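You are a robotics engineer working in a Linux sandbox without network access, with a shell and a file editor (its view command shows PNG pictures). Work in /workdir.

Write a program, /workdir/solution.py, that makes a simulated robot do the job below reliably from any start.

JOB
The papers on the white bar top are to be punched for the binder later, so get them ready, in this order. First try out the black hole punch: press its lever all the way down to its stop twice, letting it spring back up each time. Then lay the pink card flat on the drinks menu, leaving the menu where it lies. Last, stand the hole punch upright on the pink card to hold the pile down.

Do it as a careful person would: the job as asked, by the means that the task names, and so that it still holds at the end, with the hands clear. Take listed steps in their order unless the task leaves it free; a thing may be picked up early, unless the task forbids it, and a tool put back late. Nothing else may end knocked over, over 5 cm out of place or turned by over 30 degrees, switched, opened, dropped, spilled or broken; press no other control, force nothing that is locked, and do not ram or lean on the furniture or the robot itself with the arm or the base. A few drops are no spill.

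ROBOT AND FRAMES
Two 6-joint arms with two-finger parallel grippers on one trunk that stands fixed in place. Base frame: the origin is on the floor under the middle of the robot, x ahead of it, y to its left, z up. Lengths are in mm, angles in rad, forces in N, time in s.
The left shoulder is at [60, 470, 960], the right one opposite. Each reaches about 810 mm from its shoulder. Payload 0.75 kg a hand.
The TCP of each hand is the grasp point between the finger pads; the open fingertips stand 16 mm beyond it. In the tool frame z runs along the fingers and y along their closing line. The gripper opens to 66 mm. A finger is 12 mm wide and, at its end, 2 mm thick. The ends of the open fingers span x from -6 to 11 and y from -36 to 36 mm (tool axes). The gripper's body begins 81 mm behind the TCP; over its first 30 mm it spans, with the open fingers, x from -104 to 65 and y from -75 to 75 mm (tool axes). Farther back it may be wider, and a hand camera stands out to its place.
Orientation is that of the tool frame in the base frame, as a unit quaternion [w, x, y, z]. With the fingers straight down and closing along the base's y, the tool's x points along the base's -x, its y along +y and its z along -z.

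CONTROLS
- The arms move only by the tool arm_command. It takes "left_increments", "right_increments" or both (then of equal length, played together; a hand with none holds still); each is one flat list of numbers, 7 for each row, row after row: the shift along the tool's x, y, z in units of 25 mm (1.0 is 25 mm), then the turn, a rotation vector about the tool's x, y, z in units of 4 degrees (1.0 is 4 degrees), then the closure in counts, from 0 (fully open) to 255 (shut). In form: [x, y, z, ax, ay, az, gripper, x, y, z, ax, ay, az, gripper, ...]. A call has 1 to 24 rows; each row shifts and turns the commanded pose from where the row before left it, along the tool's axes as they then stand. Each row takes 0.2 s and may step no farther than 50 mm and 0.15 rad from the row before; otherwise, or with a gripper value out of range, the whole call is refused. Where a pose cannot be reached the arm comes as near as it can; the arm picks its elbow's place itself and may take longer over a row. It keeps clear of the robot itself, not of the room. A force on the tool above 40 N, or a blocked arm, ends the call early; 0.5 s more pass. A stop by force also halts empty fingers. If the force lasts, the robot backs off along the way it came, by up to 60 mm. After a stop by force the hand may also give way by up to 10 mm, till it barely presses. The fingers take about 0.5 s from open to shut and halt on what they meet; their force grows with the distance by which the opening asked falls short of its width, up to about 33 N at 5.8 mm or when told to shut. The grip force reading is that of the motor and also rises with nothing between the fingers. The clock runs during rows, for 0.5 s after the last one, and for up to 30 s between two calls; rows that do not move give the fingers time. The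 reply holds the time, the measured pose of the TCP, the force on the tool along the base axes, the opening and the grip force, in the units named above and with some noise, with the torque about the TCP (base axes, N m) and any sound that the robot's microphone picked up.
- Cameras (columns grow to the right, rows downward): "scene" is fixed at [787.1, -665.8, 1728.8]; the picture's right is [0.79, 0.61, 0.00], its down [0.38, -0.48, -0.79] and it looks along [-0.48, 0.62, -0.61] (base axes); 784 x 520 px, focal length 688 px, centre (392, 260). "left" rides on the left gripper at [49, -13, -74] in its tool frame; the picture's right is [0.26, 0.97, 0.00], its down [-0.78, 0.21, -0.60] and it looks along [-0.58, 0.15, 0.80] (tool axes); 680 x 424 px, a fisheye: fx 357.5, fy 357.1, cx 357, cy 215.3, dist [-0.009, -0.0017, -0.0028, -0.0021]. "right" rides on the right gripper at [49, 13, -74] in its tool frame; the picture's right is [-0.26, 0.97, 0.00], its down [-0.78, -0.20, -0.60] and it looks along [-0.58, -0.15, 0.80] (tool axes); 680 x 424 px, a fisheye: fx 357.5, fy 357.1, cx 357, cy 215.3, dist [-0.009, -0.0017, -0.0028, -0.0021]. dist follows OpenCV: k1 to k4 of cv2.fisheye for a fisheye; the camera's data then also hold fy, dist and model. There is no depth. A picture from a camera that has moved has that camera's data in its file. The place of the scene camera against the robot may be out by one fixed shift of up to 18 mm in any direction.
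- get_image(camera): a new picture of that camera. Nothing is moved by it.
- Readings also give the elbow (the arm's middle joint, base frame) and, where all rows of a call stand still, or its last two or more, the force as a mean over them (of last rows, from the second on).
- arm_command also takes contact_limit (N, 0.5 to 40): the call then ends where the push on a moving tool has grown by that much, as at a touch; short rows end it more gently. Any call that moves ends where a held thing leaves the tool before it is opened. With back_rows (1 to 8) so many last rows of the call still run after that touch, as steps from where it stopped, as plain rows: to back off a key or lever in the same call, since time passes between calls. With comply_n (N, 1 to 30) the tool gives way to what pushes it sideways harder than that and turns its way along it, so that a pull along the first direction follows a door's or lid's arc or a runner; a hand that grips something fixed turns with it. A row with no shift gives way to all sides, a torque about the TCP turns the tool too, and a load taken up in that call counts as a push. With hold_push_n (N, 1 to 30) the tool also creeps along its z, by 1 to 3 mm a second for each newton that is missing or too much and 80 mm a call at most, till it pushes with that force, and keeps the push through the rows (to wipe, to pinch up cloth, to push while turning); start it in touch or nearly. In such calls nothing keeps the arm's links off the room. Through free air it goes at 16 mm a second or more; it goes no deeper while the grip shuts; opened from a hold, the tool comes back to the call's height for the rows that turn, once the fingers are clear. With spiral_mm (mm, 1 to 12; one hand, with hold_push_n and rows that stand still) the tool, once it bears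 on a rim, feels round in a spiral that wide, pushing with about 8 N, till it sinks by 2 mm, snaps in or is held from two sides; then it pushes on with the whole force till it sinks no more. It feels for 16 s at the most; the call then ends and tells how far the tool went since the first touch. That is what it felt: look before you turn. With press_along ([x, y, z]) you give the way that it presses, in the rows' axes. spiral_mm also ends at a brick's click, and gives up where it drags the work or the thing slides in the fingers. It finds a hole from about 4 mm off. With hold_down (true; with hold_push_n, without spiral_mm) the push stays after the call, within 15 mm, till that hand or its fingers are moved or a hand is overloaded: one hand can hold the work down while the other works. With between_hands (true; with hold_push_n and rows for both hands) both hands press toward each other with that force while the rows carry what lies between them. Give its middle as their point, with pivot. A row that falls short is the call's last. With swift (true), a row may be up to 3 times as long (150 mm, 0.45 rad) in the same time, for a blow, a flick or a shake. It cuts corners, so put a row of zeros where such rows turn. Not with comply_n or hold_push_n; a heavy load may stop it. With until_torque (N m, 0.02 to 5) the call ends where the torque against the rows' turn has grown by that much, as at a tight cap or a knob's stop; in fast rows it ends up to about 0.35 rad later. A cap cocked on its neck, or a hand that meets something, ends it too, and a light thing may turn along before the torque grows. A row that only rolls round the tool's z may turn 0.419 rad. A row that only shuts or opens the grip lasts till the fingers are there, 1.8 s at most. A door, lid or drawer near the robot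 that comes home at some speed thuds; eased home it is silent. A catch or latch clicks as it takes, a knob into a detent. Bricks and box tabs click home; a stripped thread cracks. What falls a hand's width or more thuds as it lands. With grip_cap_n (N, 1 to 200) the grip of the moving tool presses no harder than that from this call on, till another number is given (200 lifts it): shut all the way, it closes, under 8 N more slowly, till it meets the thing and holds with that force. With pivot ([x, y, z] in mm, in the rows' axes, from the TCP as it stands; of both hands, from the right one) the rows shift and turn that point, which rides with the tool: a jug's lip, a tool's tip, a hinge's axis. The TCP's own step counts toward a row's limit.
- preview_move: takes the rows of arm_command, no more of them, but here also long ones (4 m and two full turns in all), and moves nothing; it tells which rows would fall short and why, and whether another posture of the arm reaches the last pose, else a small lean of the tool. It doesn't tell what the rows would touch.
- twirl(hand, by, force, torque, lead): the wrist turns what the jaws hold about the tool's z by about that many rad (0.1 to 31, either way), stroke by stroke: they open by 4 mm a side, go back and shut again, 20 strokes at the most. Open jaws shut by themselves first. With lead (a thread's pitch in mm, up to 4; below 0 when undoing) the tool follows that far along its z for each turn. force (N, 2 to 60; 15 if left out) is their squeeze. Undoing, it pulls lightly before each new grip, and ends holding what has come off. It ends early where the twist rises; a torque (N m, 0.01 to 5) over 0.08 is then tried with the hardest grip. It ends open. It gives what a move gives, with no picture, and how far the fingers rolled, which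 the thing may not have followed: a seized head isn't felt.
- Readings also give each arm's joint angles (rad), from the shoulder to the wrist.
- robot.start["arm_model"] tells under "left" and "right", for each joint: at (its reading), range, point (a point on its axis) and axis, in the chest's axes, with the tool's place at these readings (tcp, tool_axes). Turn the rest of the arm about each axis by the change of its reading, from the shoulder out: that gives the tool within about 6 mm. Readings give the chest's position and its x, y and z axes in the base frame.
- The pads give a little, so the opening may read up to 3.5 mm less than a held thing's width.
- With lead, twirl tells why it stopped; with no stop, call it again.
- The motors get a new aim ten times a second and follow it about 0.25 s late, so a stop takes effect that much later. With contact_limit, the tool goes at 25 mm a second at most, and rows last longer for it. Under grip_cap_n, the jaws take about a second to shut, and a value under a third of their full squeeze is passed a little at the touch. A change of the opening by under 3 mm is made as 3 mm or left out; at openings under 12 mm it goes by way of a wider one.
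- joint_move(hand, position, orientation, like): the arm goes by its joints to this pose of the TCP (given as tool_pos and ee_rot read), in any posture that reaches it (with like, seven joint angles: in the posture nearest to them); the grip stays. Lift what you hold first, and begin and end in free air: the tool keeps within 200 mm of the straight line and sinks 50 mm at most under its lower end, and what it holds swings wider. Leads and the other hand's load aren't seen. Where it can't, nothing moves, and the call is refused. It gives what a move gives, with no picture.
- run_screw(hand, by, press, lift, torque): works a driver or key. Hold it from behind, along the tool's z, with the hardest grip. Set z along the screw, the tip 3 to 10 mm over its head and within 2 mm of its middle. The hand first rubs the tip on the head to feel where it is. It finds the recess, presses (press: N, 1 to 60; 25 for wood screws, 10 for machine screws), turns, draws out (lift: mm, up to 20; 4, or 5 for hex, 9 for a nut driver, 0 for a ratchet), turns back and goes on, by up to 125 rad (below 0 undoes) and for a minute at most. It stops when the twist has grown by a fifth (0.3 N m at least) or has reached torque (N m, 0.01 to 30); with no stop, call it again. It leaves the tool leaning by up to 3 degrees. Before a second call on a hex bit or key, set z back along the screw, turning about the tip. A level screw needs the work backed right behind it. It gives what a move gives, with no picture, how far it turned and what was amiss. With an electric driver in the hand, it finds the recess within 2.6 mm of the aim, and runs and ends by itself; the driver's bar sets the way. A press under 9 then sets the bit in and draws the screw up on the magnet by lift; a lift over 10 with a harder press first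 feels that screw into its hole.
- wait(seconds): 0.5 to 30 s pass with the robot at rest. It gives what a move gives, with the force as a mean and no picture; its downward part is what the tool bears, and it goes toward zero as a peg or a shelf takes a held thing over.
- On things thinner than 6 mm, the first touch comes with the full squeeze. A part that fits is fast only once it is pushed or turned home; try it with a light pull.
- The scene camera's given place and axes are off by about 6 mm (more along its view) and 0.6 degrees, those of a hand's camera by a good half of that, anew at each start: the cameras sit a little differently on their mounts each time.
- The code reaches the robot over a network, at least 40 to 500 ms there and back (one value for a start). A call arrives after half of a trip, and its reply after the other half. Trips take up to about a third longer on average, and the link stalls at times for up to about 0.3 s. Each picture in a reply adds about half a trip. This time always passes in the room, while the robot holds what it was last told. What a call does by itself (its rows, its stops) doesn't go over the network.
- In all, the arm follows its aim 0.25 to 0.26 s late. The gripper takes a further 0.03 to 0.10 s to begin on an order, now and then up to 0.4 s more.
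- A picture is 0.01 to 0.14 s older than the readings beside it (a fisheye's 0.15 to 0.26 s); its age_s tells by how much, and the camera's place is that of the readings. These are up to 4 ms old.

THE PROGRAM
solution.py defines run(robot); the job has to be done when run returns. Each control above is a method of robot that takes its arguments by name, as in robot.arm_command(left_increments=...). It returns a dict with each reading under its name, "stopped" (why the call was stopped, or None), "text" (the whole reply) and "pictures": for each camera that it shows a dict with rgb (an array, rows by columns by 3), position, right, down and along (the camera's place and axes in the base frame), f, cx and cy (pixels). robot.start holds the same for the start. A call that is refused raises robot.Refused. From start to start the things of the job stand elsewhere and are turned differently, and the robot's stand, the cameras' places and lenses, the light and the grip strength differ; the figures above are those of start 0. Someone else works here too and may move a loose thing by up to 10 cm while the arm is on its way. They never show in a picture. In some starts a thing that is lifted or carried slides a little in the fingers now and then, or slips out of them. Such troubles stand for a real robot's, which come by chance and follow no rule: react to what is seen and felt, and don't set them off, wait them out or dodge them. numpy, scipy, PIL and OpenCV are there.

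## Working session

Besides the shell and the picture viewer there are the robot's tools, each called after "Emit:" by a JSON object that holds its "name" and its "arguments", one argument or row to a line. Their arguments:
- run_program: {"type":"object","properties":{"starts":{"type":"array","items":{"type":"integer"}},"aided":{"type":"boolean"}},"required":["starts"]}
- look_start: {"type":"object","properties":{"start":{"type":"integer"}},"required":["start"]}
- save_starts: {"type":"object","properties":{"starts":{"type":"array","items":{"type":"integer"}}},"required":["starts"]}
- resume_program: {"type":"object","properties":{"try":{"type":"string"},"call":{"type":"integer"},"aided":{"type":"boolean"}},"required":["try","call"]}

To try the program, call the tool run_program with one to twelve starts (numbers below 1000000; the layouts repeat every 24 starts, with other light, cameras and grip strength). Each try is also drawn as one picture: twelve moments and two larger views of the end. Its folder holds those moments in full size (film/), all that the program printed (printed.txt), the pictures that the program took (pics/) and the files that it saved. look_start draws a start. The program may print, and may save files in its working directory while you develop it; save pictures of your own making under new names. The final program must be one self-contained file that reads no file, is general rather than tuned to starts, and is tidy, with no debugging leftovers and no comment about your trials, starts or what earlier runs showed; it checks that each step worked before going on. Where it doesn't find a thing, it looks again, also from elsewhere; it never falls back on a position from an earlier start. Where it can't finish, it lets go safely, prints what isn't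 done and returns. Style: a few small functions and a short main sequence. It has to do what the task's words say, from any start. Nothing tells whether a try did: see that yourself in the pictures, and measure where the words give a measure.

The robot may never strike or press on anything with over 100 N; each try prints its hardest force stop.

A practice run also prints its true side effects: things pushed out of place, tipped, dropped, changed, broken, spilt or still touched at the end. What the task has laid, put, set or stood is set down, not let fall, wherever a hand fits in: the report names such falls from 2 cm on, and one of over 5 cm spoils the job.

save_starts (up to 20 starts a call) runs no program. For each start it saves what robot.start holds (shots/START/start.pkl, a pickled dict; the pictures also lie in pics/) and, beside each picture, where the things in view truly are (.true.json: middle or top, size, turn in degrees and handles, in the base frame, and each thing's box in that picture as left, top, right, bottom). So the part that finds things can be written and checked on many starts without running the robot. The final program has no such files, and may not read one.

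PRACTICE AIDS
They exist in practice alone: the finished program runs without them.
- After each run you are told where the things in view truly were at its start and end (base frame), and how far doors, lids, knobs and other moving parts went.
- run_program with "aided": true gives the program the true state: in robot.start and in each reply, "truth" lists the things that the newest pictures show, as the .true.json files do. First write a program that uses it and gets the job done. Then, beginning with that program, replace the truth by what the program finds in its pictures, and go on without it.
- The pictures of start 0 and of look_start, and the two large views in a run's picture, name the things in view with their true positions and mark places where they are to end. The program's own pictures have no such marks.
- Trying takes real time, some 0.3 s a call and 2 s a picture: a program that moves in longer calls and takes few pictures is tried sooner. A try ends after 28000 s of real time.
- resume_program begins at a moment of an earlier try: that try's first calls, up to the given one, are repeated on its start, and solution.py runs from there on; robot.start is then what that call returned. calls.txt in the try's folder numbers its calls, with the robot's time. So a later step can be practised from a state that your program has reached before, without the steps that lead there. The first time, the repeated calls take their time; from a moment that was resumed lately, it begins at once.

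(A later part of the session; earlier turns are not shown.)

```bash
cd /workdir/dev; cat sol.py | sed -n 1,420p
```

```text
"""Try out the hole punch, lay the pink card on the menu, and stand the punch on the card.

Lengths are in mm and angles in rad. Poses are 4 x 4 matrices in the base frame; a thing on the bar
has a place (x, y, yaw). The outlines of the things are fitted in every picture, which locates them
and also calibrates the joints and cameras. All moves are planned on that estimate.
"""
from collections import namedtuple
from functools import partial
from itertools import islice, product

import cv2
import numpy as np
from scipy.ndimage import map_coordinates
from scipy.spatial.transform import Rotation

DEG = np.pi / 180


# ---------------------------------------------------------------------------------------- geometry

def shift(x=0.0, y=0.0, z=0.0):
    return np.array([[1, 0, 0, x], [0, 1, 0, y], [0, 0, 1, z], [0, 0, 0, 1.0]])


def turn(axis, angle):
    i, j = {"x": (1, 2), "y": (2, 0), "z": (0, 1)}[axis]
    pose = np.eye(4)
    pose[i, i] = pose[j, j] = np.cos(angle)
    pose[j, i] = np.sin(angle)
    pose[i, j] = -pose[j, i]
    return pose


def placed(place):
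    return shift(place[0], place[1]) @ turn("z", place[2])


def nudge(six):
    """The pose for a shift and a rotation vector."""
    pose = shift(*six[:3])
    pose[:3, :3] = cv2.Rodrigues(np.array(six[3:], float))[0]
    return pose


def unnudge(pose):
    return np.r_[pose[:3, 3], Rotation.from_matrix(pose[:3, :3]).as_rotvec()]


def inverse(pose):
    return np.linalg.inv(pose)


def apply(pose, points):
    return np.asarray(points, float) @ pose[:3, :3].T + pose[:3, 3]


def wrap(angle, period=2 * np.pi):
    return (angle + period / 2) % period - period / 2


def excess(value, limit, scale):
    return np.maximum(value - limit, 0) / scale


def unit(vectors):
    return vectors / np.maximum(np.linalg.norm(vectors, axis=-1, keepdims=True), 1e-9)


def box(xs, ys, zs):
    return np.array(list(product(xs, ys, zs)), float)


def rounded_box(half_x, ys, zs, radius):
    arc = np.linspace(0, np.pi / 2, 4)
    return np.array([(sx * (half_x - radius + radius * np.cos(a)), y + sy * radius * (np.sin(a) - 1), z)
                     for sx in (-1, 1) for sy, y in zip((-1, 1), ys) for a in arc for z in zs])


# ------------------------------------------------------------------------------------------ shapes
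# Each shape is a list of convex parts. The punch has its hinge at +y and its lever rises towards -y.

CARD = box((-63.5, 63.5), (-38, 38), (1.5,))
MENU = box((-70, 70), (-105, 105), (1,))
MENU_HEAD = box((-70, 70), (55.5, 105), (1,))
MENU_TEXT = box((-55, 52), (-88, 43), (1,))
BAR = box((0, 300), (-700, 700), (0,))
LEVER_RIBS = [np.vstack([box((-51, 51), (y,), (z - 7.5, z)), box((-20, 20), (y,), (z + 2,))])
              for y, z in ((30, 40.5), (10, 54), (-8, 62), (-26, 67), (-44, 70.5))]
PUNCH = [rounded_box(55.5, (-51, 51), (1, 15.5), 6), rounded_box(49.5, (2, 43), (15.5, 36), 3)]
PUNCH += [np.vstack(ribs) for ribs in zip(LEVER_RIBS, LEVER_RIBS[1:])]
SHAPES = {"punch": PUNCH, "card": [CARD], "menu": [MENU]}


def finger_parts(opening):
    """The two fingers' blades and then their knuckles, in the tool frame."""
    blade, knuckle = [((-1.4, 8.7), 0.5, (15,)), ((-12.6, 21.4), 28, (-48,))], [((-16, 32), 32, (-47, -81))]
    return [np.vstack([box(xs, (side * opening / 2, side * (opening / 2 + thick)), zs) for xs, thick, zs in part])
            for part in (blade, knuckle) for side in (-1, 1)]


HINGE, HANDLE, STROKE = np.array([0, 29, 34.0]), np.array([0, -30, 70.0]), 16 * DEG
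LEVER_GRIP, LEVER_SLOPE = (0, -27, 64), 12.5 * DEG
FOOT_RADIUS = 62  # how far from the punch's middle its friction on the bar acts
CARD_THICK, MENU_THICK = 1.5, 1.0
CARD_HOLD, CARD_LIFT, PUNCH_LIFT, LAY_OPENING = 14, 12, 34, 44
PINCHED = {"card": (0.3, 6), "punch": (4, 16)}  # the widths that the shut fingers read on a thing
TIP = np.array([3.6, 0, 15])
FLIP = turn("y", np.pi)
BLADES = [apply(FLIP, blade) for blade in finger_parts(66)[:2]]  # turned so that the hand's camera is above them
HAND_PARTS = [box((-30, 40), (-75, 75), (-111, -81)), box((-104, 65), (-28, 28), (-125, -81)),
              box((-45, 30), (-32, 32), (-200, -125))]  # rail, bracket with camera, wrist


# -------------------------------------------------------------------------------------- kinematics

class Linkage:
    """One arm's kinematics: waist, shoulder, elbow and a spherical wrist."""

    def __init__(self, start, side):
        model = start["arm_model"][side]
        points = np.array(model["point"])
        upper, fore = points[3] - points[1], points[5] - points[3]
        self.shoulder = points[1] + np.round(start["chest position"])
        self.upper, self.fore = np.linalg.norm(upper), np.linalg.norm(fore)
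        self.hand = np.linalg.norm(points[5] - model["tcp"])
        self.crook = np.arctan2(upper[0], upper[2]) - model["at"][1]
        self.sense = model["axis"][0][2]
        self.low, self.high = (np.delete(model["range"], 2, axis=0) + [5 * DEG, -5 * DEG]).T
        self.low[2], self.low[4] = 27 * DEG, 14 * DEG  # never straight at the elbow or the wrist

    def frames(self, q):
        """The frames of the elbow, the wrist and the tool."""
        waist = shift(*self.shoulder) @ turn("z", self.sense * q[0])
        elbow = waist @ turn("y", q[1] + self.crook) @ shift(z=self.upper) @ turn("y", q[2] - self.crook)
        wrist = elbow @ shift(z=self.fore) @ turn("z", self.sense * q[3]) @ turn("y", q[4])
        return elbow, wrist, wrist @ turn("z", self.sense * q[5]) @ shift(z=self.hand)

    def pose(self, q):
        return self.frames(q)[2]

    def solve(self, pose):
        """The joint angles for a tool pose, or None where it is out of reach."""
        x, y, z = pose[:3, 3] - self.hand * pose[:3, 2] - self.shoulder
        square = x * x + y * y + z * z
        cosine = (square - self.upper ** 2 - self.fore ** 2) / (2 * self.upper * self.fore)
        if abs(cosine) > 1:
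            return None
        waist, bend = np.arctan2(y, x), np.arccos(cosine)
        lean = np.arctan2(np.hypot(x, y), z) - np.arctan2(self.fore * np.sin(bend), self.upper + self.fore * cosine)
        rest = (turn("z", waist) @ turn("y", lean + bend)).T @ pose
        q = np.array([self.sense * waist, lean - self.crook, bend + self.crook,
                      self.sense * np.arctan2(rest[1, 2], rest[0, 2]), np.arccos(np.clip(rest[2, 2], -1, 1)),
                      self.sense * np.arctan2(rest[2, 1], -rest[2, 0])])
        return q if np.all((q >= self.low) & (q <= self.high)) else None

    def links(self, q):
        """The middle lines of the upper arm and the forearm, as points."""
        elbow, wrist, _ = self.frames(q)
        return np.linspace(self.shoulder, elbow[:3, 3], 8), np.linspace(elbow[:3, 3], wrist[:3, 3], 8)


# ------------------------------------------------------------------------------------------ vision

class Picture:
    """A picture with its lens and the features that tell the things from the bar."""

    def __init__(self, reply, name):
        self.name, data = name, reply["pictures"][name]
        self.given = shift(*data["position"])
        axes = np.column_stack([data["right"], data["down"], data["along"]])
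        self.given[:3, :3] = Rotation.from_matrix(axes).as_matrix()
        self.focal = np.array([data["f"], data.get("fy", data["f"])])
        self.centre = np.array([data["cx"], data["cy"]]) - 0.5
        self.dist = data.get("dist")
        self.rgb = cv2.GaussianBlur(data["rgb"].astype(np.float32), (0, 0), 0.7) + 4
        self.clear = np.ones(self.rgb.shape[:2], np.float32)
        self.features = {}

    def project(self, points):
        """The pixels of points given in the camera's frame."""
        if self.dist is None:
            return points[..., :2] / np.maximum(points[..., 2:], 1.0) * self.focal + self.centre
        angle = np.minimum(np.arctan2(np.hypot(points[..., 0], points[..., 1]), points[..., 2]), 1.5)
        radius = angle * np.polyval([*self.dist[::-1], 1], angle ** 2)
        return unit(points[..., :2]) * radius[..., None] * self.focal + self.centre

    def hide(self, view, parts, margin):
        """Marks the pixels that convex parts may cover. view takes them into the camera's frame."""
        cover = np.zeros(self.clear.shape, np.uint8)
        for part in parts:
            points = apply(view, np.linspace(part[:, None], part[None], 5).reshape(-1, 3))
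            points = points[points[:, 2] > 0.3 * np.linalg.norm(points, axis=1)]
            if len(points) > 2:
                cv2.fillConvexPoly(cover, cv2.convexHull(self.project(points).astype(np.int32)), 1)
        self.clear[cv2.dilate(cover, np.ones((2 * margin + 1,) * 2, np.uint8)) > 0] = 0

    def balance(self, bar_points):
        """Measures colour and brightness against those of the bar top."""
        pixels = self.project(bar_points)
        pixels = pixels[sample(self.clear, pixels) > 0]
        if len(pixels) < 20:
            return False
        colours = np.column_stack([sample(self.rgb[..., i], pixels) for i in range(3)])
        bright = colours[colours[:, 1] >= np.percentile(colours[:, 1], 30)]
        tint = np.median(bright / bright[:, 1:2], axis=0)
        red, green, blue = np.moveaxis(self.rgb / (tint * np.percentile(bright[:, 1], 30)), 2, 0).astype(np.float32)
        light = np.maximum(red, green)
        pink = np.clip(3 * np.minimum(red - green, 6 * (blue - green) + 0.1) / np.maximum(light, 0.7), 0, 1)
        stroke = cv2.morphologyEx(light, cv2.MORPH_BLACKHAT, np.ones((7, 7), np.uint8)) * (pink < 0.3)
        self.features = {"pink": pink, "light": light, "shade": -np.minimum(light, 1.1),
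                         "dark": np.clip(2.5 * (0.85 - light), 0, 1), "ink": np.clip(20 * cv2.blur(stroke, (15, 15)), 0, 1)}
        return True


def sample(image, pixels):
    return map_coordinates(image, [pixels[..., 1], pixels[..., 0]], order=1)


def cast(eye, points, height):
    """Where the rays from the eye through the points meet the level at this height."""
    drop = np.maximum(eye[2] - points[..., 2:], 1.0)
    return eye[:2] + (points[..., :2] - eye[:2]) * (eye[2] - height) / drop


def outline(parts, eye, spacing):
    """Points on a shape's silhouette as seen from the eye, and their tangents (anticlockwise)."""
    shadows = [cast(eye, part, 0).astype(np.float32) for part in parts]
    hulls = [cv2.convexHull(shadow) for shadow in shadows]
    points, tangents = [], []
    for part, shadow in zip(parts, shadows):
        corners = part[cv2.convexHull(shadow, returnPoints=False)[:, 0]]
        for a, b in zip(corners, np.roll(corners, -1, axis=0)):
            count = round(np.linalg.norm(b - a) / spacing)
            points += [a + (b - a) * (i + 0.5) / count for i in range(count)]
            tangents += [unit(b - a)] * count
    points, tangents = np.array(points), np.array(tangents)
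    spots = cast(eye, points, 0)
    beside = spots + 1.5 * unit(cast(eye, points + tangents, 0) - spots) @ [[0, -1], [1, 0]]
    free = [all(cv2.pointPolygonTest(hull, tuple(spot), False) < 0 for hull in hulls) for spot in beside]
    return points[free], tangents[free]


def match(picture, camera, layers, around, reach, yaws, usable, favour=0.0):
    """For each yaw, the best score (1 is a perfect match) and place of a shape within reach of a place.

    The picture is laid out on the bar and compared with the shape's silhouette. The camera's pose is taken
    from the bar's level, and layers are (feature, parts) pairs. The given place itself gains by favour.
    """
    cell, half = 3.0, 45
    height = max(part[:, 2].max() for part in layers[0][1]) / 2
    steps = [cell * np.arange(-(r // cell + half), r // cell + half + 1) for r in reach]
    grid = np.stack(np.meshgrid(around[0] + steps[0], around[1] + steps[1], [height]), -1)[:, :, 0]
    pixels = picture.project(apply(inverse(camera), grid))
    known = sample(picture.clear, pixels) * usable(grid)
    maps = [((2 * sample(picture.features[name], pixels) - 1) * known).astype(np.float32) for name, _ in layers]
    spots = grid[half:-half, half:-half, :2]
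    nearness = favour * np.exp(-0.5 * np.square((spots - around[:2]) / 30).sum(2))
    matches = []
    for yaw in yaws:
        score = nearness * np.exp(-0.5 * (wrap(yaw - around[2]) / (12 * DEG)) ** 2)
        for (name, parts), seen in zip(layers, maps):
            inside = np.zeros((2 * half + 1,) * 2, np.uint8)
            for part in parts:
                corners = cast(camera[:3, 3], apply(placed([*around[:2], yaw]), part), height) - around[:2]
                cv2.fillConvexPoly(inside, cv2.convexHull(((corners / cell + half) * 16).astype(np.int32)), 1, shift=4)
            rim = cv2.dilate(inside, np.ones((9, 9), np.uint8)) - inside
            template = 0.2 * inside / inside.sum() if name == "ink" else (inside / inside.sum() - rim / rim.sum()) / 2
            score = score + cv2.matchTemplate(seen, template.astype(np.float32), cv2.TM_CCORR)
        _, top, _, (column, row) = cv2.minMaxLoc(score)
        matches.append((top, *spots[row, column], yaw))
    return np.array(sorted(matches, reverse=True))


def find_steps(picture, feature, pixels, normals, span):
    """Along each normal: the offset at which the feature falls most, its fall, and whether all was in view."""
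    offsets = np.arange(-span - 1.5, span + 1.6, 0.5)
    lines = pixels[:, None] + normals[:, None] * offsets[:, None]
    values = sample(picture.features[feature], lines)
    falls = values[:, :-6] - values[:, 6:]
    favoured = falls * np.exp(-0.5 * (offsets[3:-3] / span) ** 2)
    near = np.abs(np.arange(falls.shape[1]) - favoured.argmax(1)[:, None]) <= 4
    strength = (falls * near).max(1)
    weights = np.maximum(falls - 0.6 * strength[:, None], 1e-9) * near
    return weights @ offsets[3:-3] / weights.sum(1), strength, sample(picture.clear, lines).min(1) > 0.5


# ---------------------------------------------------------------------------------------- estimate

SIDES = ("left", "right")
BAR_LEVEL = 1035.0
LAYERS = {"punch": [("dark", PUNCH)], "card": [("pink", [CARD])], "menu": [("pink", [MENU_HEAD]), ("ink", [MENU_TEXT])]}
EDGES = {"punch": [("shade", PUNCH, 0.15)], "card": [("pink", [CARD], 0.25)],  # feature, parts, least step
         "menu": [("pink", [MENU_HEAD], 0.25), ("light", [MENU], 0.04)],
         "bar": [("light", [BAR], 0.2)], "fingers": [("shade", BLADES, 0.2)]}
SLACK = {"punch": 1.1, "card": 0.3, "menu": 0.3, "bar": 1.0, "fingers": 0.1}  # how far an outline may lie from the shape's
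ANYWHERE = [150, 150, 1]
SPREADS = {"level": [2], "bar": [25, 1e-3, 2 * DEG], "scene camera": [12] * 3 + [0.6 * DEG] * 3,
           "jitter": [1] * 3 + [0.15 * DEG] * 3,
           **{side: np.array([0.8, 0.8, 1, 2, 2, 2]) * DEG for side in SIDES},
           **{side + " camera": [2.5, 2.5, 5] + [0.3 * DEG] * 3 for side in SIDES},
           **{name + suffix: ANYWHERE for name in LAYERS for suffix in ("", " moved")}}
SLOT = {name: np.arange(end - len(spread), end) for (name, spread), end in
        zip(SPREADS.items(), np.cumsum([len(spread) for spread in SPREADS.values()]))}
PRIOR = np.concatenate(list(SPREADS.values())).astype(float)
Fit = namedtuple("Fit", "share cover mean cov")  # share of the outline in view that fits, share of it in view
SURPRISING = 25


def surprise(name, mean, cov):
    """The square of how far a thing seems to have moved, in standard deviations."""
    slot = SLOT[name + " moved"]
    return mean[slot] @ np.linalg.solve(cov[np.ix_(slot, slot)], mean[slot])


class World:
    """One Gaussian estimate of the joints' offsets, the cameras' errors, the bar and the things on it."""

    def __init__(self, robot):
        self.robot, self.readings = robot, robot.start
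        self.linkages = {side: Linkage(robot.start, side) for side in SIDES}
        self.mean, self.cov = np.zeros(len(PRIOR)), np.diag(PRIOR ** 2)
        self.found, self.unsure = set(), set(LAYERS)  # unsure: not seen since it was last touched
        self.held = {}  # name: the side that holds it, and its pose in the tool frame
        self.presses = 0

    def __getitem__(self, name):
        return self.mean[SLOT[name]]

    @property
    def level(self):
        return BAR_LEVEL + self["level"][0]

    def reading(self, side):
        return np.delete(self.readings[side + "_joint angles"], 2)

    def joints(self, side):
        return self.reading(side) + self[side]

    def tool(self, side):
        return self.linkages[side].pose(self.joints(side))

    def frame(self, name):
        return shift(z=self.level) @ placed(self[name])

    def inland(self, points):
        """How far points lie behind the bar's near edge."""
        x, _, yaw = self["bar"]
        return (points[..., 0] - x) * np.cos(yaw) + points[..., 1] * np.sin(yaw)

    def expect(self, name, place, spread=ANYWHERE):
        """Replaces what is known of a thing's place."""
        slot = SLOT[name]
        self.mean[slot] = place
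        self.cov[slot] = self.cov[:, slot] = 0
        self.cov[slot, slot] = np.square(spread)

    def touched(self, name, place):
        """Notes that a thing should now lie at about this place."""
        self.expect(name, place, [20, 20, 20 * DEG])
        self.unsure.add(name)

    def released(self, name):
        side, hold = self.held.pop(name)
        pose = self.tool(side) @ hold
        self.touched(name, [*pose[:2, 3], np.arctan2(pose[1, 0], pose[0, 0])])

    def camera(self, picture, mean):
        """A picture's true camera pose, with the bar's level as height zero."""
        pose, name = picture.given, picture.name
        if name in SIDES:
            linkage, q = self.linkages[name], self.reading(name)
            pose = linkage.pose(q + mean[SLOT[name]]) @ inverse(linkage.pose(q)) @ pose @ nudge(mean[SLOT["jitter"]])
        return shift(z=-BAR_LEVEL - mean[SLOT["level"]][0]) @ pose @ nudge(mean[SLOT[name + " camera"]])

    def view(self, picture, name, mean):
        """The pose of a thing in a picture's camera frame."""
        if name == "fingers":
            as_read = self.linkages[picture.name].pose(self.reading(picture.name))
            return inverse(picture.given @ nudge(mean[SLOT[picture.name + " camera"]])) @ as_read @ FLIP
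        place = mean[SLOT[name]] + (mean[SLOT[name + " moved"]] if name in LAYERS else 0)
        return inverse(self.camera(picture, mean)) @ placed(place)

    def carried(self, picture, name):
        """The pose of a held thing in a picture's camera frame."""
        side, hold = self.held[name]
        return inverse(self.camera(picture, self.mean)) @ raised(self.tool(side) @ hold, -self.level)

    def take(self, camera):
        """A picture with the robot blanked out, or None if it shows too little of the bar."""
        picture = Picture(self.robot.get_image(camera=camera), camera)
        back = inverse(self.camera(picture, self.mean))
        for side in SIDES:
            parts = finger_parts(self.readings[side + "_width"]) + (HAND_PARTS if side != camera else [])
            parts = [apply(self.tool(side), part) for part in parts]
            if side != camera:
                parts += [(link[[0, -1], None] + box(*[(-30, 30)] * 3)).reshape(-1, 3)
                          for link in self.linkages[side].links(self.joints(side))]
            picture.hide(back @ shift(z=-self.level), parts, 14 if side == camera else 6)
        return picture if picture.balance(apply(back, box(range(400, 760, 15), range(-600, 600, 15), (0,)))) else None

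    def see(self, camera):
        """Takes a picture into the estimate, and returns the names of the things that it shows well."""
        picture, seen = self.take(camera), set()
        if picture is None:
            return seen
        if "bar" not in self.found:
            self.find_bar(picture)
        if camera in SIDES and camera not in self.found and self.readings[camera + "_width"] > 65:
            seen |= {camera} if self.refine(picture, "fingers", 0.8) else set()
        for name in self.held:
            picture.hide(self.carried(picture, name), SHAPES[name], 10)
        for name in [name for name in LAYERS if name not in self.held]:
            clear = picture.clear.copy()
            if name == "card" and "menu" in self.found:  # the menu's head is pink too
                picture.hide(self.view(picture, "menu", self.mean), [MENU_HEAD], 3)
            seen |= {name} if self.locate(picture, name) else set()
            picture.clear = clear
            if name != "menu" and name in seen | self.found - self.unsure:
                picture.hide(self.view(picture, name, self.mean), SHAPES[name], 3)
        self.keep_unmoved(seen & set(LAYERS))
```

```bash
cd /workdir/dev; cat sol.py | sed -n 420,830p
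```

```text
        self.keep_unmoved(seen & set(LAYERS))
        if self.inland(self.camera(picture, self.mean)[:3, 3]) > 45:  # from in front, the bar's side passes for its top
            seen |= {"edge"} if self.refine(picture, "bar", 0.7) else set()
        self.expect("jitter", 0, SPREADS["jitter"])
        self.found |= seen
        self.unsure -= seen
        return seen

    def find_bar(self, picture):
        xs, back = np.arange(200, 520, 3.0), inverse(self.camera(picture, self.mean))
        pixels = picture.project(apply(back, box(xs, range(-500, 500, 10), (0,)))).reshape(len(xs), -1, 2)
        known = sample(picture.clear, pixels)
        dark = (sample(picture.features["dark"], pixels) * known).sum(1) > 0.6 * known.sum(1)
        self.mean[SLOT["bar"][0]] = xs[dark].max(initial=xs[0])
        self.found.add("bar")

    def over_bar(self, picture, points):
        """Whether the bar top lies behind these points, so that a dark thing there stands out."""
        depth = self.inland(cast(self.camera(picture, self.mean)[:3, 3], points, 0))
        return (depth > 6) & (depth < 640)

    def refine(self, picture, name, share):
        """Takes in an outline that is about where it is expected, if so much of it fits."""
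        fit = self.fit(picture, name, self.mean, (35, 15, 9))
        if fit.share > share:
            self.mean, self.cov = fit.mean, fit.cov
        return fit.share > share

    def locate(self, picture, name):
        """Takes in the best fit of a thing. A glimpse may confirm its place, but not give it a new one."""
        def merit(fit):
            same = name in self.found and surprise(name, fit.mean, fit.cov) < SURPRISING
            glimpse = same and name not in self.unsure
            enough = fit.share > (0.65 if same else 0.7) and fit.cover > (0.25 if glimpse else 0.45)
            return enough * (fit.share + 0.2 * fit.cover + 0.1 * same)

        best = max((self.fit(picture, name, guess, (15, 9)) for guess in self.search(picture, name)), key=merit, default=None)
        if best is None or not merit(best):
            return False
        self.mean, self.cov = best.mean, best.cov
        return True

    def search(self, picture, name):
        """Guesses of the estimate with a thing where the picture may show it: near where it was, or else anywhere."""
        def matches(around, reach, yaws, favour=0.0):
            return match(picture, eye, LAYERS[name], np.array(around), reach, around[2] + yaws * DEG,
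                         lambda points: self.over_bar(picture, points) if name == "punch" else 1, favour)

        eye, half = self.camera(picture, self.mean), 90 if name == "card" else 180
        if name in self.found:
            if unit(eye[:3, 3] - [*self[name][:2], 0])[2] < 0.35:  # too flat a view
                return []
            rough = matches(self[name], (140, 140), np.arange(-half, half, 6), 0.08)
        else:
            place = matches((self["bar"][0] + 180, 0, 0), (230, 600), np.arange(-half, half, 15))[0, 1:]
            rough = matches(place, (60, 60), np.arange(-half, half, 6))
        rough, guesses = rough[rough[:, 0] > max(0.3, rough[0, 0] - 0.2)], []
        while len(rough) and len(guesses) < (5 if name == "punch" else 1):
            place = matches(rough[0, 1:], (9, 9), np.arange(-6, 7, 2))[0, 1:]
            rough = rough[np.abs(wrap(rough[:, 3] - place[2])) > 40 * DEG]
            guesses.append(self.mean.copy())
            guesses[-1][SLOT[name + " moved"]] = place - self[name]
        return guesses

    def edges(self, picture, name, mean, span):
        """A thing's outline as the picture shows it: rows of point, pixel and normal; how many could show; of how many."""
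        view, rows, total = self.view(picture, name, mean), [], 0
        for feature, parts, least in EDGES[name]:
            points, tangents = outline(parts, inverse(view)[:3, 3], 3 if name == "fingers" else 7)
            pixels = picture.project(apply(view, points))
            normals = unit(picture.project(apply(view, points + tangents)) - pixels) @ [[0, 1], [-1, 0]]
            offsets, steps, clear = find_steps(picture, feature, pixels, normals, span)
            if name == "fingers":
                clear = points[:, 2] < 12
            elif name == "punch":
                clear &= self.over_bar(picture, apply(self.camera(picture, mean) @ view, points))
            elif feature == "light":
                clear &= points[:, 0] == 0 if name == "bar" else (points[:, 1] < MENU_HEAD[0, 1] - 5) & (steps > least)
            rows.append(np.column_stack([points, pixels + normals * offsets[:, None], normals, steps > least])[clear])
            total += len(points) * (feature != "light")
        rows = np.vstack(rows)
        return rows[rows[:, 7] > 0, :7], len(rows), max(total, 1)

    def fit(self, picture, name, guess, spans):
        """The estimate that fits a thing's outline to the picture, starting from a guess."""
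        def misses(state):
            pixels = picture.project(apply(self.view(picture, name, state), rows[:, :3]))
            return ((pixels - rows[:, 3:5]) * rows[:, 5:]).sum(1)

        mean, steps = guess, np.diag(np.minimum(PRIOR, 1) * 1e-4)
        prior = np.linalg.inv(self.cov / np.outer(PRIOR, PRIOR)) / np.outer(PRIOR, PRIOR)
        noise = 1.5 * np.hypot(1, SLACK[name] * picture.focal[0] / np.linalg.norm(self.view(picture, name, guess)[:3, 3]))
        for span in (*spans, 2.5 * noise, 2 * noise):
            rows, in_view, total = self.edges(picture, name, mean, span)
            miss, start = misses(mean), mean
            slope = np.column_stack([(misses(mean + step) - miss) / step.max() for step in steps])
            for _ in range(4):
                weight = 1 / (1 + (3 * (miss + slope @ (mean - start)) / span) ** 2) / noise ** 2
                cov = np.linalg.inv(prior + slope.T * weight @ slope)
                mean = start + cov @ (prior @ (guess - start) - slope.T * weight @ miss)
        share = np.exp(-(misses(mean) / noise) ** 4).sum() / max(in_view, 20)
        return Fit(share, in_view / total, mean, (cov + cov.T) / 2)

    def keep_unmoved(self, names):
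        """Things that are where they were tighten the calibration; the others get their new places."""
        names = sorted(names)
        while names:
            name = min(names, key=lambda name: surprise(name, self.mean, self.cov))
            slot = SLOT[name + " moved"]
            if name in self.found and surprise(name, self.mean, self.cov) < SURPRISING:
                gain = self.cov[:, slot] @ np.linalg.inv(self.cov[np.ix_(slot, slot)])
                self.mean, self.cov = self.mean - gain @ self.mean[slot], self.cov - gain @ self.cov[slot]
            else:
                merge = np.eye(len(PRIOR))
                merge[SLOT[name], slot] = 1
                self.mean, self.cov = merge @ self.mean, merge @ self.cov @ merge.T
            self.expect(name + " moved", 0)
            names.remove(name)


# ------------------------------------------------------------------------------------------ motion

class Trouble(Exception):
    """A step cannot be done as planned."""


def aimed(azimuth, dip, roll):
    """The tool turned so that it points along the azimuth and down by dip. At roll 0 the fingers close level."""
    return turn("z", azimuth) @ turn("y", np.pi / 2 + dip) @ turn("z", roll)


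def tip_at(point, attitude):
    """The tool's pose with the shut fingertips at a point."""
    return shift(*point) @ attitude @ shift(*-TIP)


def raised(pose, height):
    return shift(z=height) @ pose


def along(poses, step=10, turn_step=4 * DEG):
    """Poses in small steps on the straight lines through the given ones."""
    chain = [poses[0]]
    for a, b in zip(poses, poses[1:]):
        twist = unnudge(inverse(a) @ b)
        count = int(max(np.linalg.norm(twist[:3]) / step, np.linalg.norm(twist[3:]) / turn_step)) + 1
        chain += [a @ nudge(twist * (i + 1) / count) for i in range(count)]
    return chain


def surface_points(parts, count):
    return np.vstack([np.unique(np.linspace(part[:, None], part[None], count).reshape(-1, 3), axis=0) for part in parts])


class Arm:
    """Moves one arm to true poses, making up for its offsets, its sag and its friction."""
    BENT = 57 * DEG  # with a straighter elbow the joints' friction reads as a force near the robot's limit
    HAND = surface_points(HAND_PARTS, 3)
    FINGERS = {opening: surface_points(finger_parts(opening), 4) for opening in (0, 66)}

    def __init__(self, world, side):
        self.world, self.side, self.linkage = world, side, world.linkages[side]
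        self.home = self.goal = self.aim = world.reading(side)  # the joints are told aim so that they read goal
        self.sag, self.lead = np.zeros(6), np.zeros(6)  # sag beyond the usual; the side from which friction is led
        self.opening = 66
        self.mount = inverse(self.linkage.pose(self.home)) @ Picture(world.robot.start, side).given
        self.take_over()

    @property
    def pose(self):
        """Where the tool was last sent."""
        return self.linkage.pose(self.goal + self.world[self.side])

    @property
    def tip(self):
        """Where the shut fingertips are."""
        return apply(self.world.tool(self.side), TIP)

    @property
    def width(self):
        return self.world.readings[self.side + "_width"]

    def bearing(self, point):
        return np.arctan2(*(point[:2] - self.linkage.shoulder[:2])[::-1])

    def distance(self, point):
        return np.linalg.norm(point[:2] - self.linkage.shoulder[:2])

    def clearance(self, q, fingers=66, punch=PUNCH, bar=True):
        """The least distance of the arm from the bar and these parts of the punch. fingers is their opening, or None."""
        points = self.HAND if fingers is None else np.vstack([self.HAND, self.FINGERS[fingers]])
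        links = np.vstack(self.linkage.links(q))
        radii = np.r_[np.zeros(len(points)), np.full(len(links), 35)]
        points = np.vstack([apply(self.linkage.pose(q), points), links])
        gaps = [np.column_stack([points[:, 2] - self.world.level, -self.world.inland(points)])] * bar
        if "punch" in self.world.found:
            local = apply(inverse(self.world.frame("punch")), points)
            gaps += [np.maximum(part.min(0) - local, local - part.max(0)) for part in punch]
        return min((np.linalg.norm(np.maximum(gap, 0), axis=1) + np.minimum(gap.max(1), 0) - radii).min() for gap in gaps)

    def solve(self, poses, leap=np.inf):
        """The joint angles for a chain of poses, or None if it is out of reach."""
        path = []
        for pose in poses:
            path.append(self.linkage.solve(pose))
            if path[-1] is None or len(path) > 1 and np.abs(path[-1] - path[-2]).max() > leap:
                return None

    def strain(self, poses):
        """A cost for stretching and for coming near the joints' limits in these poses; infinite if out of reach."""
        path = self.solve(poses)
        if path is None:
            return np.inf
        room = np.minimum(path - self.linkage.low, self.linkage.high - path).min(0)
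        return 4 * np.exp(-room / (10 * DEG)).sum() + excess(self.BENT, path[:, 2].min(), 7 * DEG) ** 2

    def passes(self, poses, margin, **checks):
        """Whether the straight lines through the poses are in reach and clear by the margin."""
        path = self.solve(along(poses, 20, 8 * DEG), 40 * DEG)
        return path is not None and all(self.clearance(q, **checks) >= margin for q in path[::-1])

    def command(self, goal):
        """What the joints must be told so that they come to rest at the goal."""
        reach = np.linalg.norm(self.linkage.frames(goal)[1][:2, 3] - self.linkage.shoulder[:2]) / 500
        weight = np.array([0, 1.35 * reach, 0.4, 0, 0, 0]) * DEG
        friction = np.array([0.15, 0.3 + 0.8 * reach, 0.45, 0.12, 0.2, 0.15]) * DEG
        return goal - weight - self.sag + friction * self.lead

    def take_over(self):
        """Makes the commanded pose known, as it is not at the start or after a stop."""
        for _ in range(3):
            self.goal, self.lead = self.world.reading(self.side), np.zeros(6)
            self.aim = self.command(self.goal)
            pose = self.linkage.pose(self.aim)
            try:
                self.world.readings = self.world.robot.joint_move(
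                    hand=self.side, position=pose[:3, 3].tolist(), like=np.insert(self.aim, 2, 0).tolist(),
                    orientation=np.roll(Rotation.from_matrix(pose[:3, :3]).as_quat(), 1).tolist())
            except self.world.robot.Refused:
                break
            if not self.world.readings["stopped"]:
                return
        self.goal = self.aim = self.world.reading(self.side)

    def follow(self, path, opening=None):
        """Goes through true joint angles, one row each where the limits allow. Returns why it stopped, if it did."""
        openings = np.linspace(self.opening, self.opening if opening is None else opening, len(path) + 1)[1:]
        rows = []
        for q, self.opening in zip(path, openings):
            goal = q - self.world[self.side]
            self.lead = np.clip(self.lead + (goal - self.goal) / (0.08 * DEG), -1, 1)
            aim = self.command(goal)
            step = unnudge(inverse(self.linkage.pose(self.aim)) @ self.linkage.pose(aim))
            count = int(max(np.linalg.norm(step[:3]) / 40, np.linalg.norm(step[3:]) / 0.12)) + 1
            poses = [self.linkage.pose(part) for part in np.linspace(self.aim, aim, count + 1)]
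            rows += [[*unnudge(inverse(a) @ b) / np.repeat([25, 4 * DEG], 3), 255 * (1 - self.opening / 66)]
                     for a, b in zip(poses, poses[1:])]
            self.goal, self.aim = goal, aim
        for start in range(0, len(rows), 24):
            increments = {self.side + "_increments": np.ravel(rows[start:start + 24]).tolist()}
            reply = self.world.readings = self.world.robot.arm_command(**increments)
            if reply["stopped"] or "out of reach" in reply["text"]:
                self.take_over()
                return reply["stopped"] or "out of reach"
        return None

    def settle(self, tolerance):
        """In free air: learns the sag, and corrects until the tool is within the tolerance of its goal."""
        for _ in range(4):
            if np.linalg.norm((self.pose - self.world.tool(self.side))[:3, 3]) < tolerance:
                return
            miss = self.goal - self.world.reading(self.side)
            self.sag = self.sag - 0.8 * np.clip(miss, -2 * DEG, 2 * DEG)
            self.lead = np.where(np.abs(miss) > 0.12 * DEG, np.sign(miss), self.lead)
            self.follow([self.goal + self.world[self.side]])

    def line(self, *poses, step=10, opening=None):
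        """Moves the tool along straight lines through the poses. A stop of the stretched arm may be only its friction."""
        path, stopped = self.solve(along([self.pose, *poses], step)[1:], 40 * DEG), "out of reach"
        for _ in range(0 if path is None else 3):
            stopped = self.follow(path, opening)
            if not stopped or "force" not in stopped or self.goal[2] > self.BENT:
                break
            path = path[np.argmin(np.linalg.norm(path - self.goal - self.world[self.side], axis=1)):]
        if stopped:
            raise Trouble(f"the {self.side} arm was held up ({stopped})")

    def attempt(self, *poses, step=10):
        """Moves the tool straight through the poses, and tells whether it got there."""
        try:
            self.line(*poses, step=step)
        except Trouble:
            return False
        return True

    def grip(self, opening):
        """Opens or shuts the fingers where they are."""
        self.opening = opening
        self.follow([self.goal + self.world[self.side]] * 3)

    def route(self, q):
        """A way through free air to true joint angles, with the shoulder leaning back as far as is needed."""
        here, routes = self.goal + self.world[self.side], []
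        enough = min(45, self.clearance(here), self.clearance(q)) - 5
        for lean in np.arange(0, 57, 7) * DEG:
            corners = [here, here - [0, lean, 0, 0, 0, 0], q - [0, lean, 0, 0, 0, 0], q]
            path = [part for a, b in zip(corners, corners[1:]) if np.any(a != b)
                    for part in np.linspace(a, b, int(np.abs(b - a).max() / 0.1) + 2)[1:]] + [q]
            routes.append((min(self.clearance(part) for part in path), path))
            if routes[-1][0] >= enough:
                break
        room, path = max(routes, key=lambda route: route[0])
        if room < min(enough, 12):
            raise Trouble(f"the {self.side} arm has no clear way")
        return path

    def travel(self, q, opening=66):
        self.sag = np.zeros(6)
        for _ in range(3):
            stopped = self.follow(self.route(q), opening)
            if not stopped:
                return
        raise Trouble(f"the {self.side} arm was held up on its way ({stopped})")

    def park(self):
        rest = self.home - [0, 8 * DEG, 0, 0, 0, 0]
        if np.abs(self.goal - rest).max() > 10 * DEG:
            self.travel(rest + self.world[self.side])

    def look(self, point, roll=None):
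        """Points the hand camera at a spot on the bar, as steeply as the reach allows, and takes a picture."""
        target = np.r_[point[:2], self.world.level]
        sight = unit(self.mount[:3, 2] - 0.2 * self.mount[:3, 1])
        here, options = self.goal + self.world[self.side], []
        rolls = np.arange(-150, 151, 30) * DEG if roll is None else roll + np.array([-20, 0, 20]) * DEG
        for swing, dip, spin, distance in product(np.arange(-45, 46, 15) * DEG, np.arange(20, 91, 10) * DEG, rolls,
                                                  (230, 270, 320, 380, 450)):
            pose = aimed(self.bearing(target) + swing, dip, spin)
            ray = pose[:3, :3] @ sight
            pose[:3, 3] = target - distance * ray - pose[:3, :3] @ self.mount[:3, 3]
            q = self.linkage.solve(pose) if ray[2] < -0.45 else None
            if q is not None and q[2] > self.BENT:
                options.append((np.arccos(-ray[2]) / DEG + distance / 5 + np.abs(q - here).max() / DEG / 8, q))
        for _, q in sorted(options, key=lambda option: option[0]):
            if self.clearance(q) > 50:
                self.travel(q)
                return self.world.see(self.side)
        return set()


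# ------------------------------------------------------------------------------------------- plans
# A planner yields plans, the best first: an arm and the poses that its tool goes through.

def ranked(options):
    """The plans that are in reach among options (cost, arm, poses), the cheapest first."""
    rated = [(cost + arm.strain(poses), arm, poses) for cost, arm, poses in options]
    return (option[1:] for option in sorted(rated, key=lambda option: option[0]) if option[0] < np.inf)


def first(plans, purpose):
    plan = next(plans, None)
    if plan is None:
        raise Trouble(f"no way to {purpose}")
    return plan


def gap(shape, place, other_shape, other_place):
    """The distance between the footprints of two things, by their separating axes; below 0 where they overlap."""
    a, b = apply(placed(place), shape)[:, :2], apply(placed(other_place), other_shape)[:, :2]
    angles = np.add.outer([place[2], other_place[2]], np.arange(4) * np.pi / 2).ravel()
    axes = np.array([np.cos(angles), np.sin(angles)])
    return ((a @ axes).min(0) - (b @ axes).max(0)).max()


def fingertip_attitudes(arm, point, dips=(65, 55, 45, 38, 32, 26), rolls=(0, -40, 40, -90, 90)):
    """Ways to hold the hand for work with the shut fingertips, each with a cost."""
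    for swing, dip, roll in product((0, -25, 25), dips, rolls):
        yield abs(swing) / 25 + (65 - dip) / 8 + abs(roll) / 40, aimed(arm.bearing(point) + swing * DEG, dip * DEG, roll * DEG)


def plan_press(world, arms):
    """Poses: above the lever, just over it, with the lever at its stop, and as far beyond that as may be asked."""
    hinge = world.frame("punch") @ shift(*HINGE)
    up, down = apply(hinge, HANDLE - HINGE), apply(hinge @ turn("x", STROKE), HANDLE - HINGE)
    points = [up + [0, 0, 8], down, down - [0, 0, 80]]
    options = [(cost, arm, [tip_at(point, attitude) for point in [up + [0, 0, 35] - 35 * attitude[:3, 2], *points]])
               for arm in arms for cost, attitude in fingertip_attitudes(arm, up)]
    return ((arm, poses) for arm, poses in ranked(options)
            if arm.passes(poses[:1], 25) and arm.passes(poses[:3], 15, fingers=None))


def pinch_depth(world, place):
    """How far behind the bar's edge the card's middle is to lie, so that it juts out enough but does not fall."""
    return max(CARD_HOLD, world.inland(place[:2]) - world.inland(apply(placed(place), CARD)).min() - 40)


def overhang(world, points):
    """How far points lie beyond the menu's sides."""
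    return (np.abs(apply(inverse(placed(world["menu"])), points)) - MENU.max(0))[..., :2].max(-1)


def drags(world, arms, places):
    """Poses for dragging the card through places with a fingertip, which grips only when steep: above it, then on it."""
    inward, options = placed(world["bar"])[:3, 0], []
    for arm in arms:
        for extra, spot in ((0, 8 * inward), (5, -27 * turn("z", arm.bearing(places[0]))[:3, 0])):
            start, *way = [np.r_[place[:2], world.level + CARD_THICK] + spot for place in places]
            way = [point + inward * max(20 - world.inland(point), 0) for point in way]
            for cost, attitude in fingertip_attitudes(arm, (start + way[-1]) / 2, (65, 58, 52), (0, -90, 90)):
                points = [start + [0, 0, 50] - 25 * attitude[:3, 2], start, *way]
```

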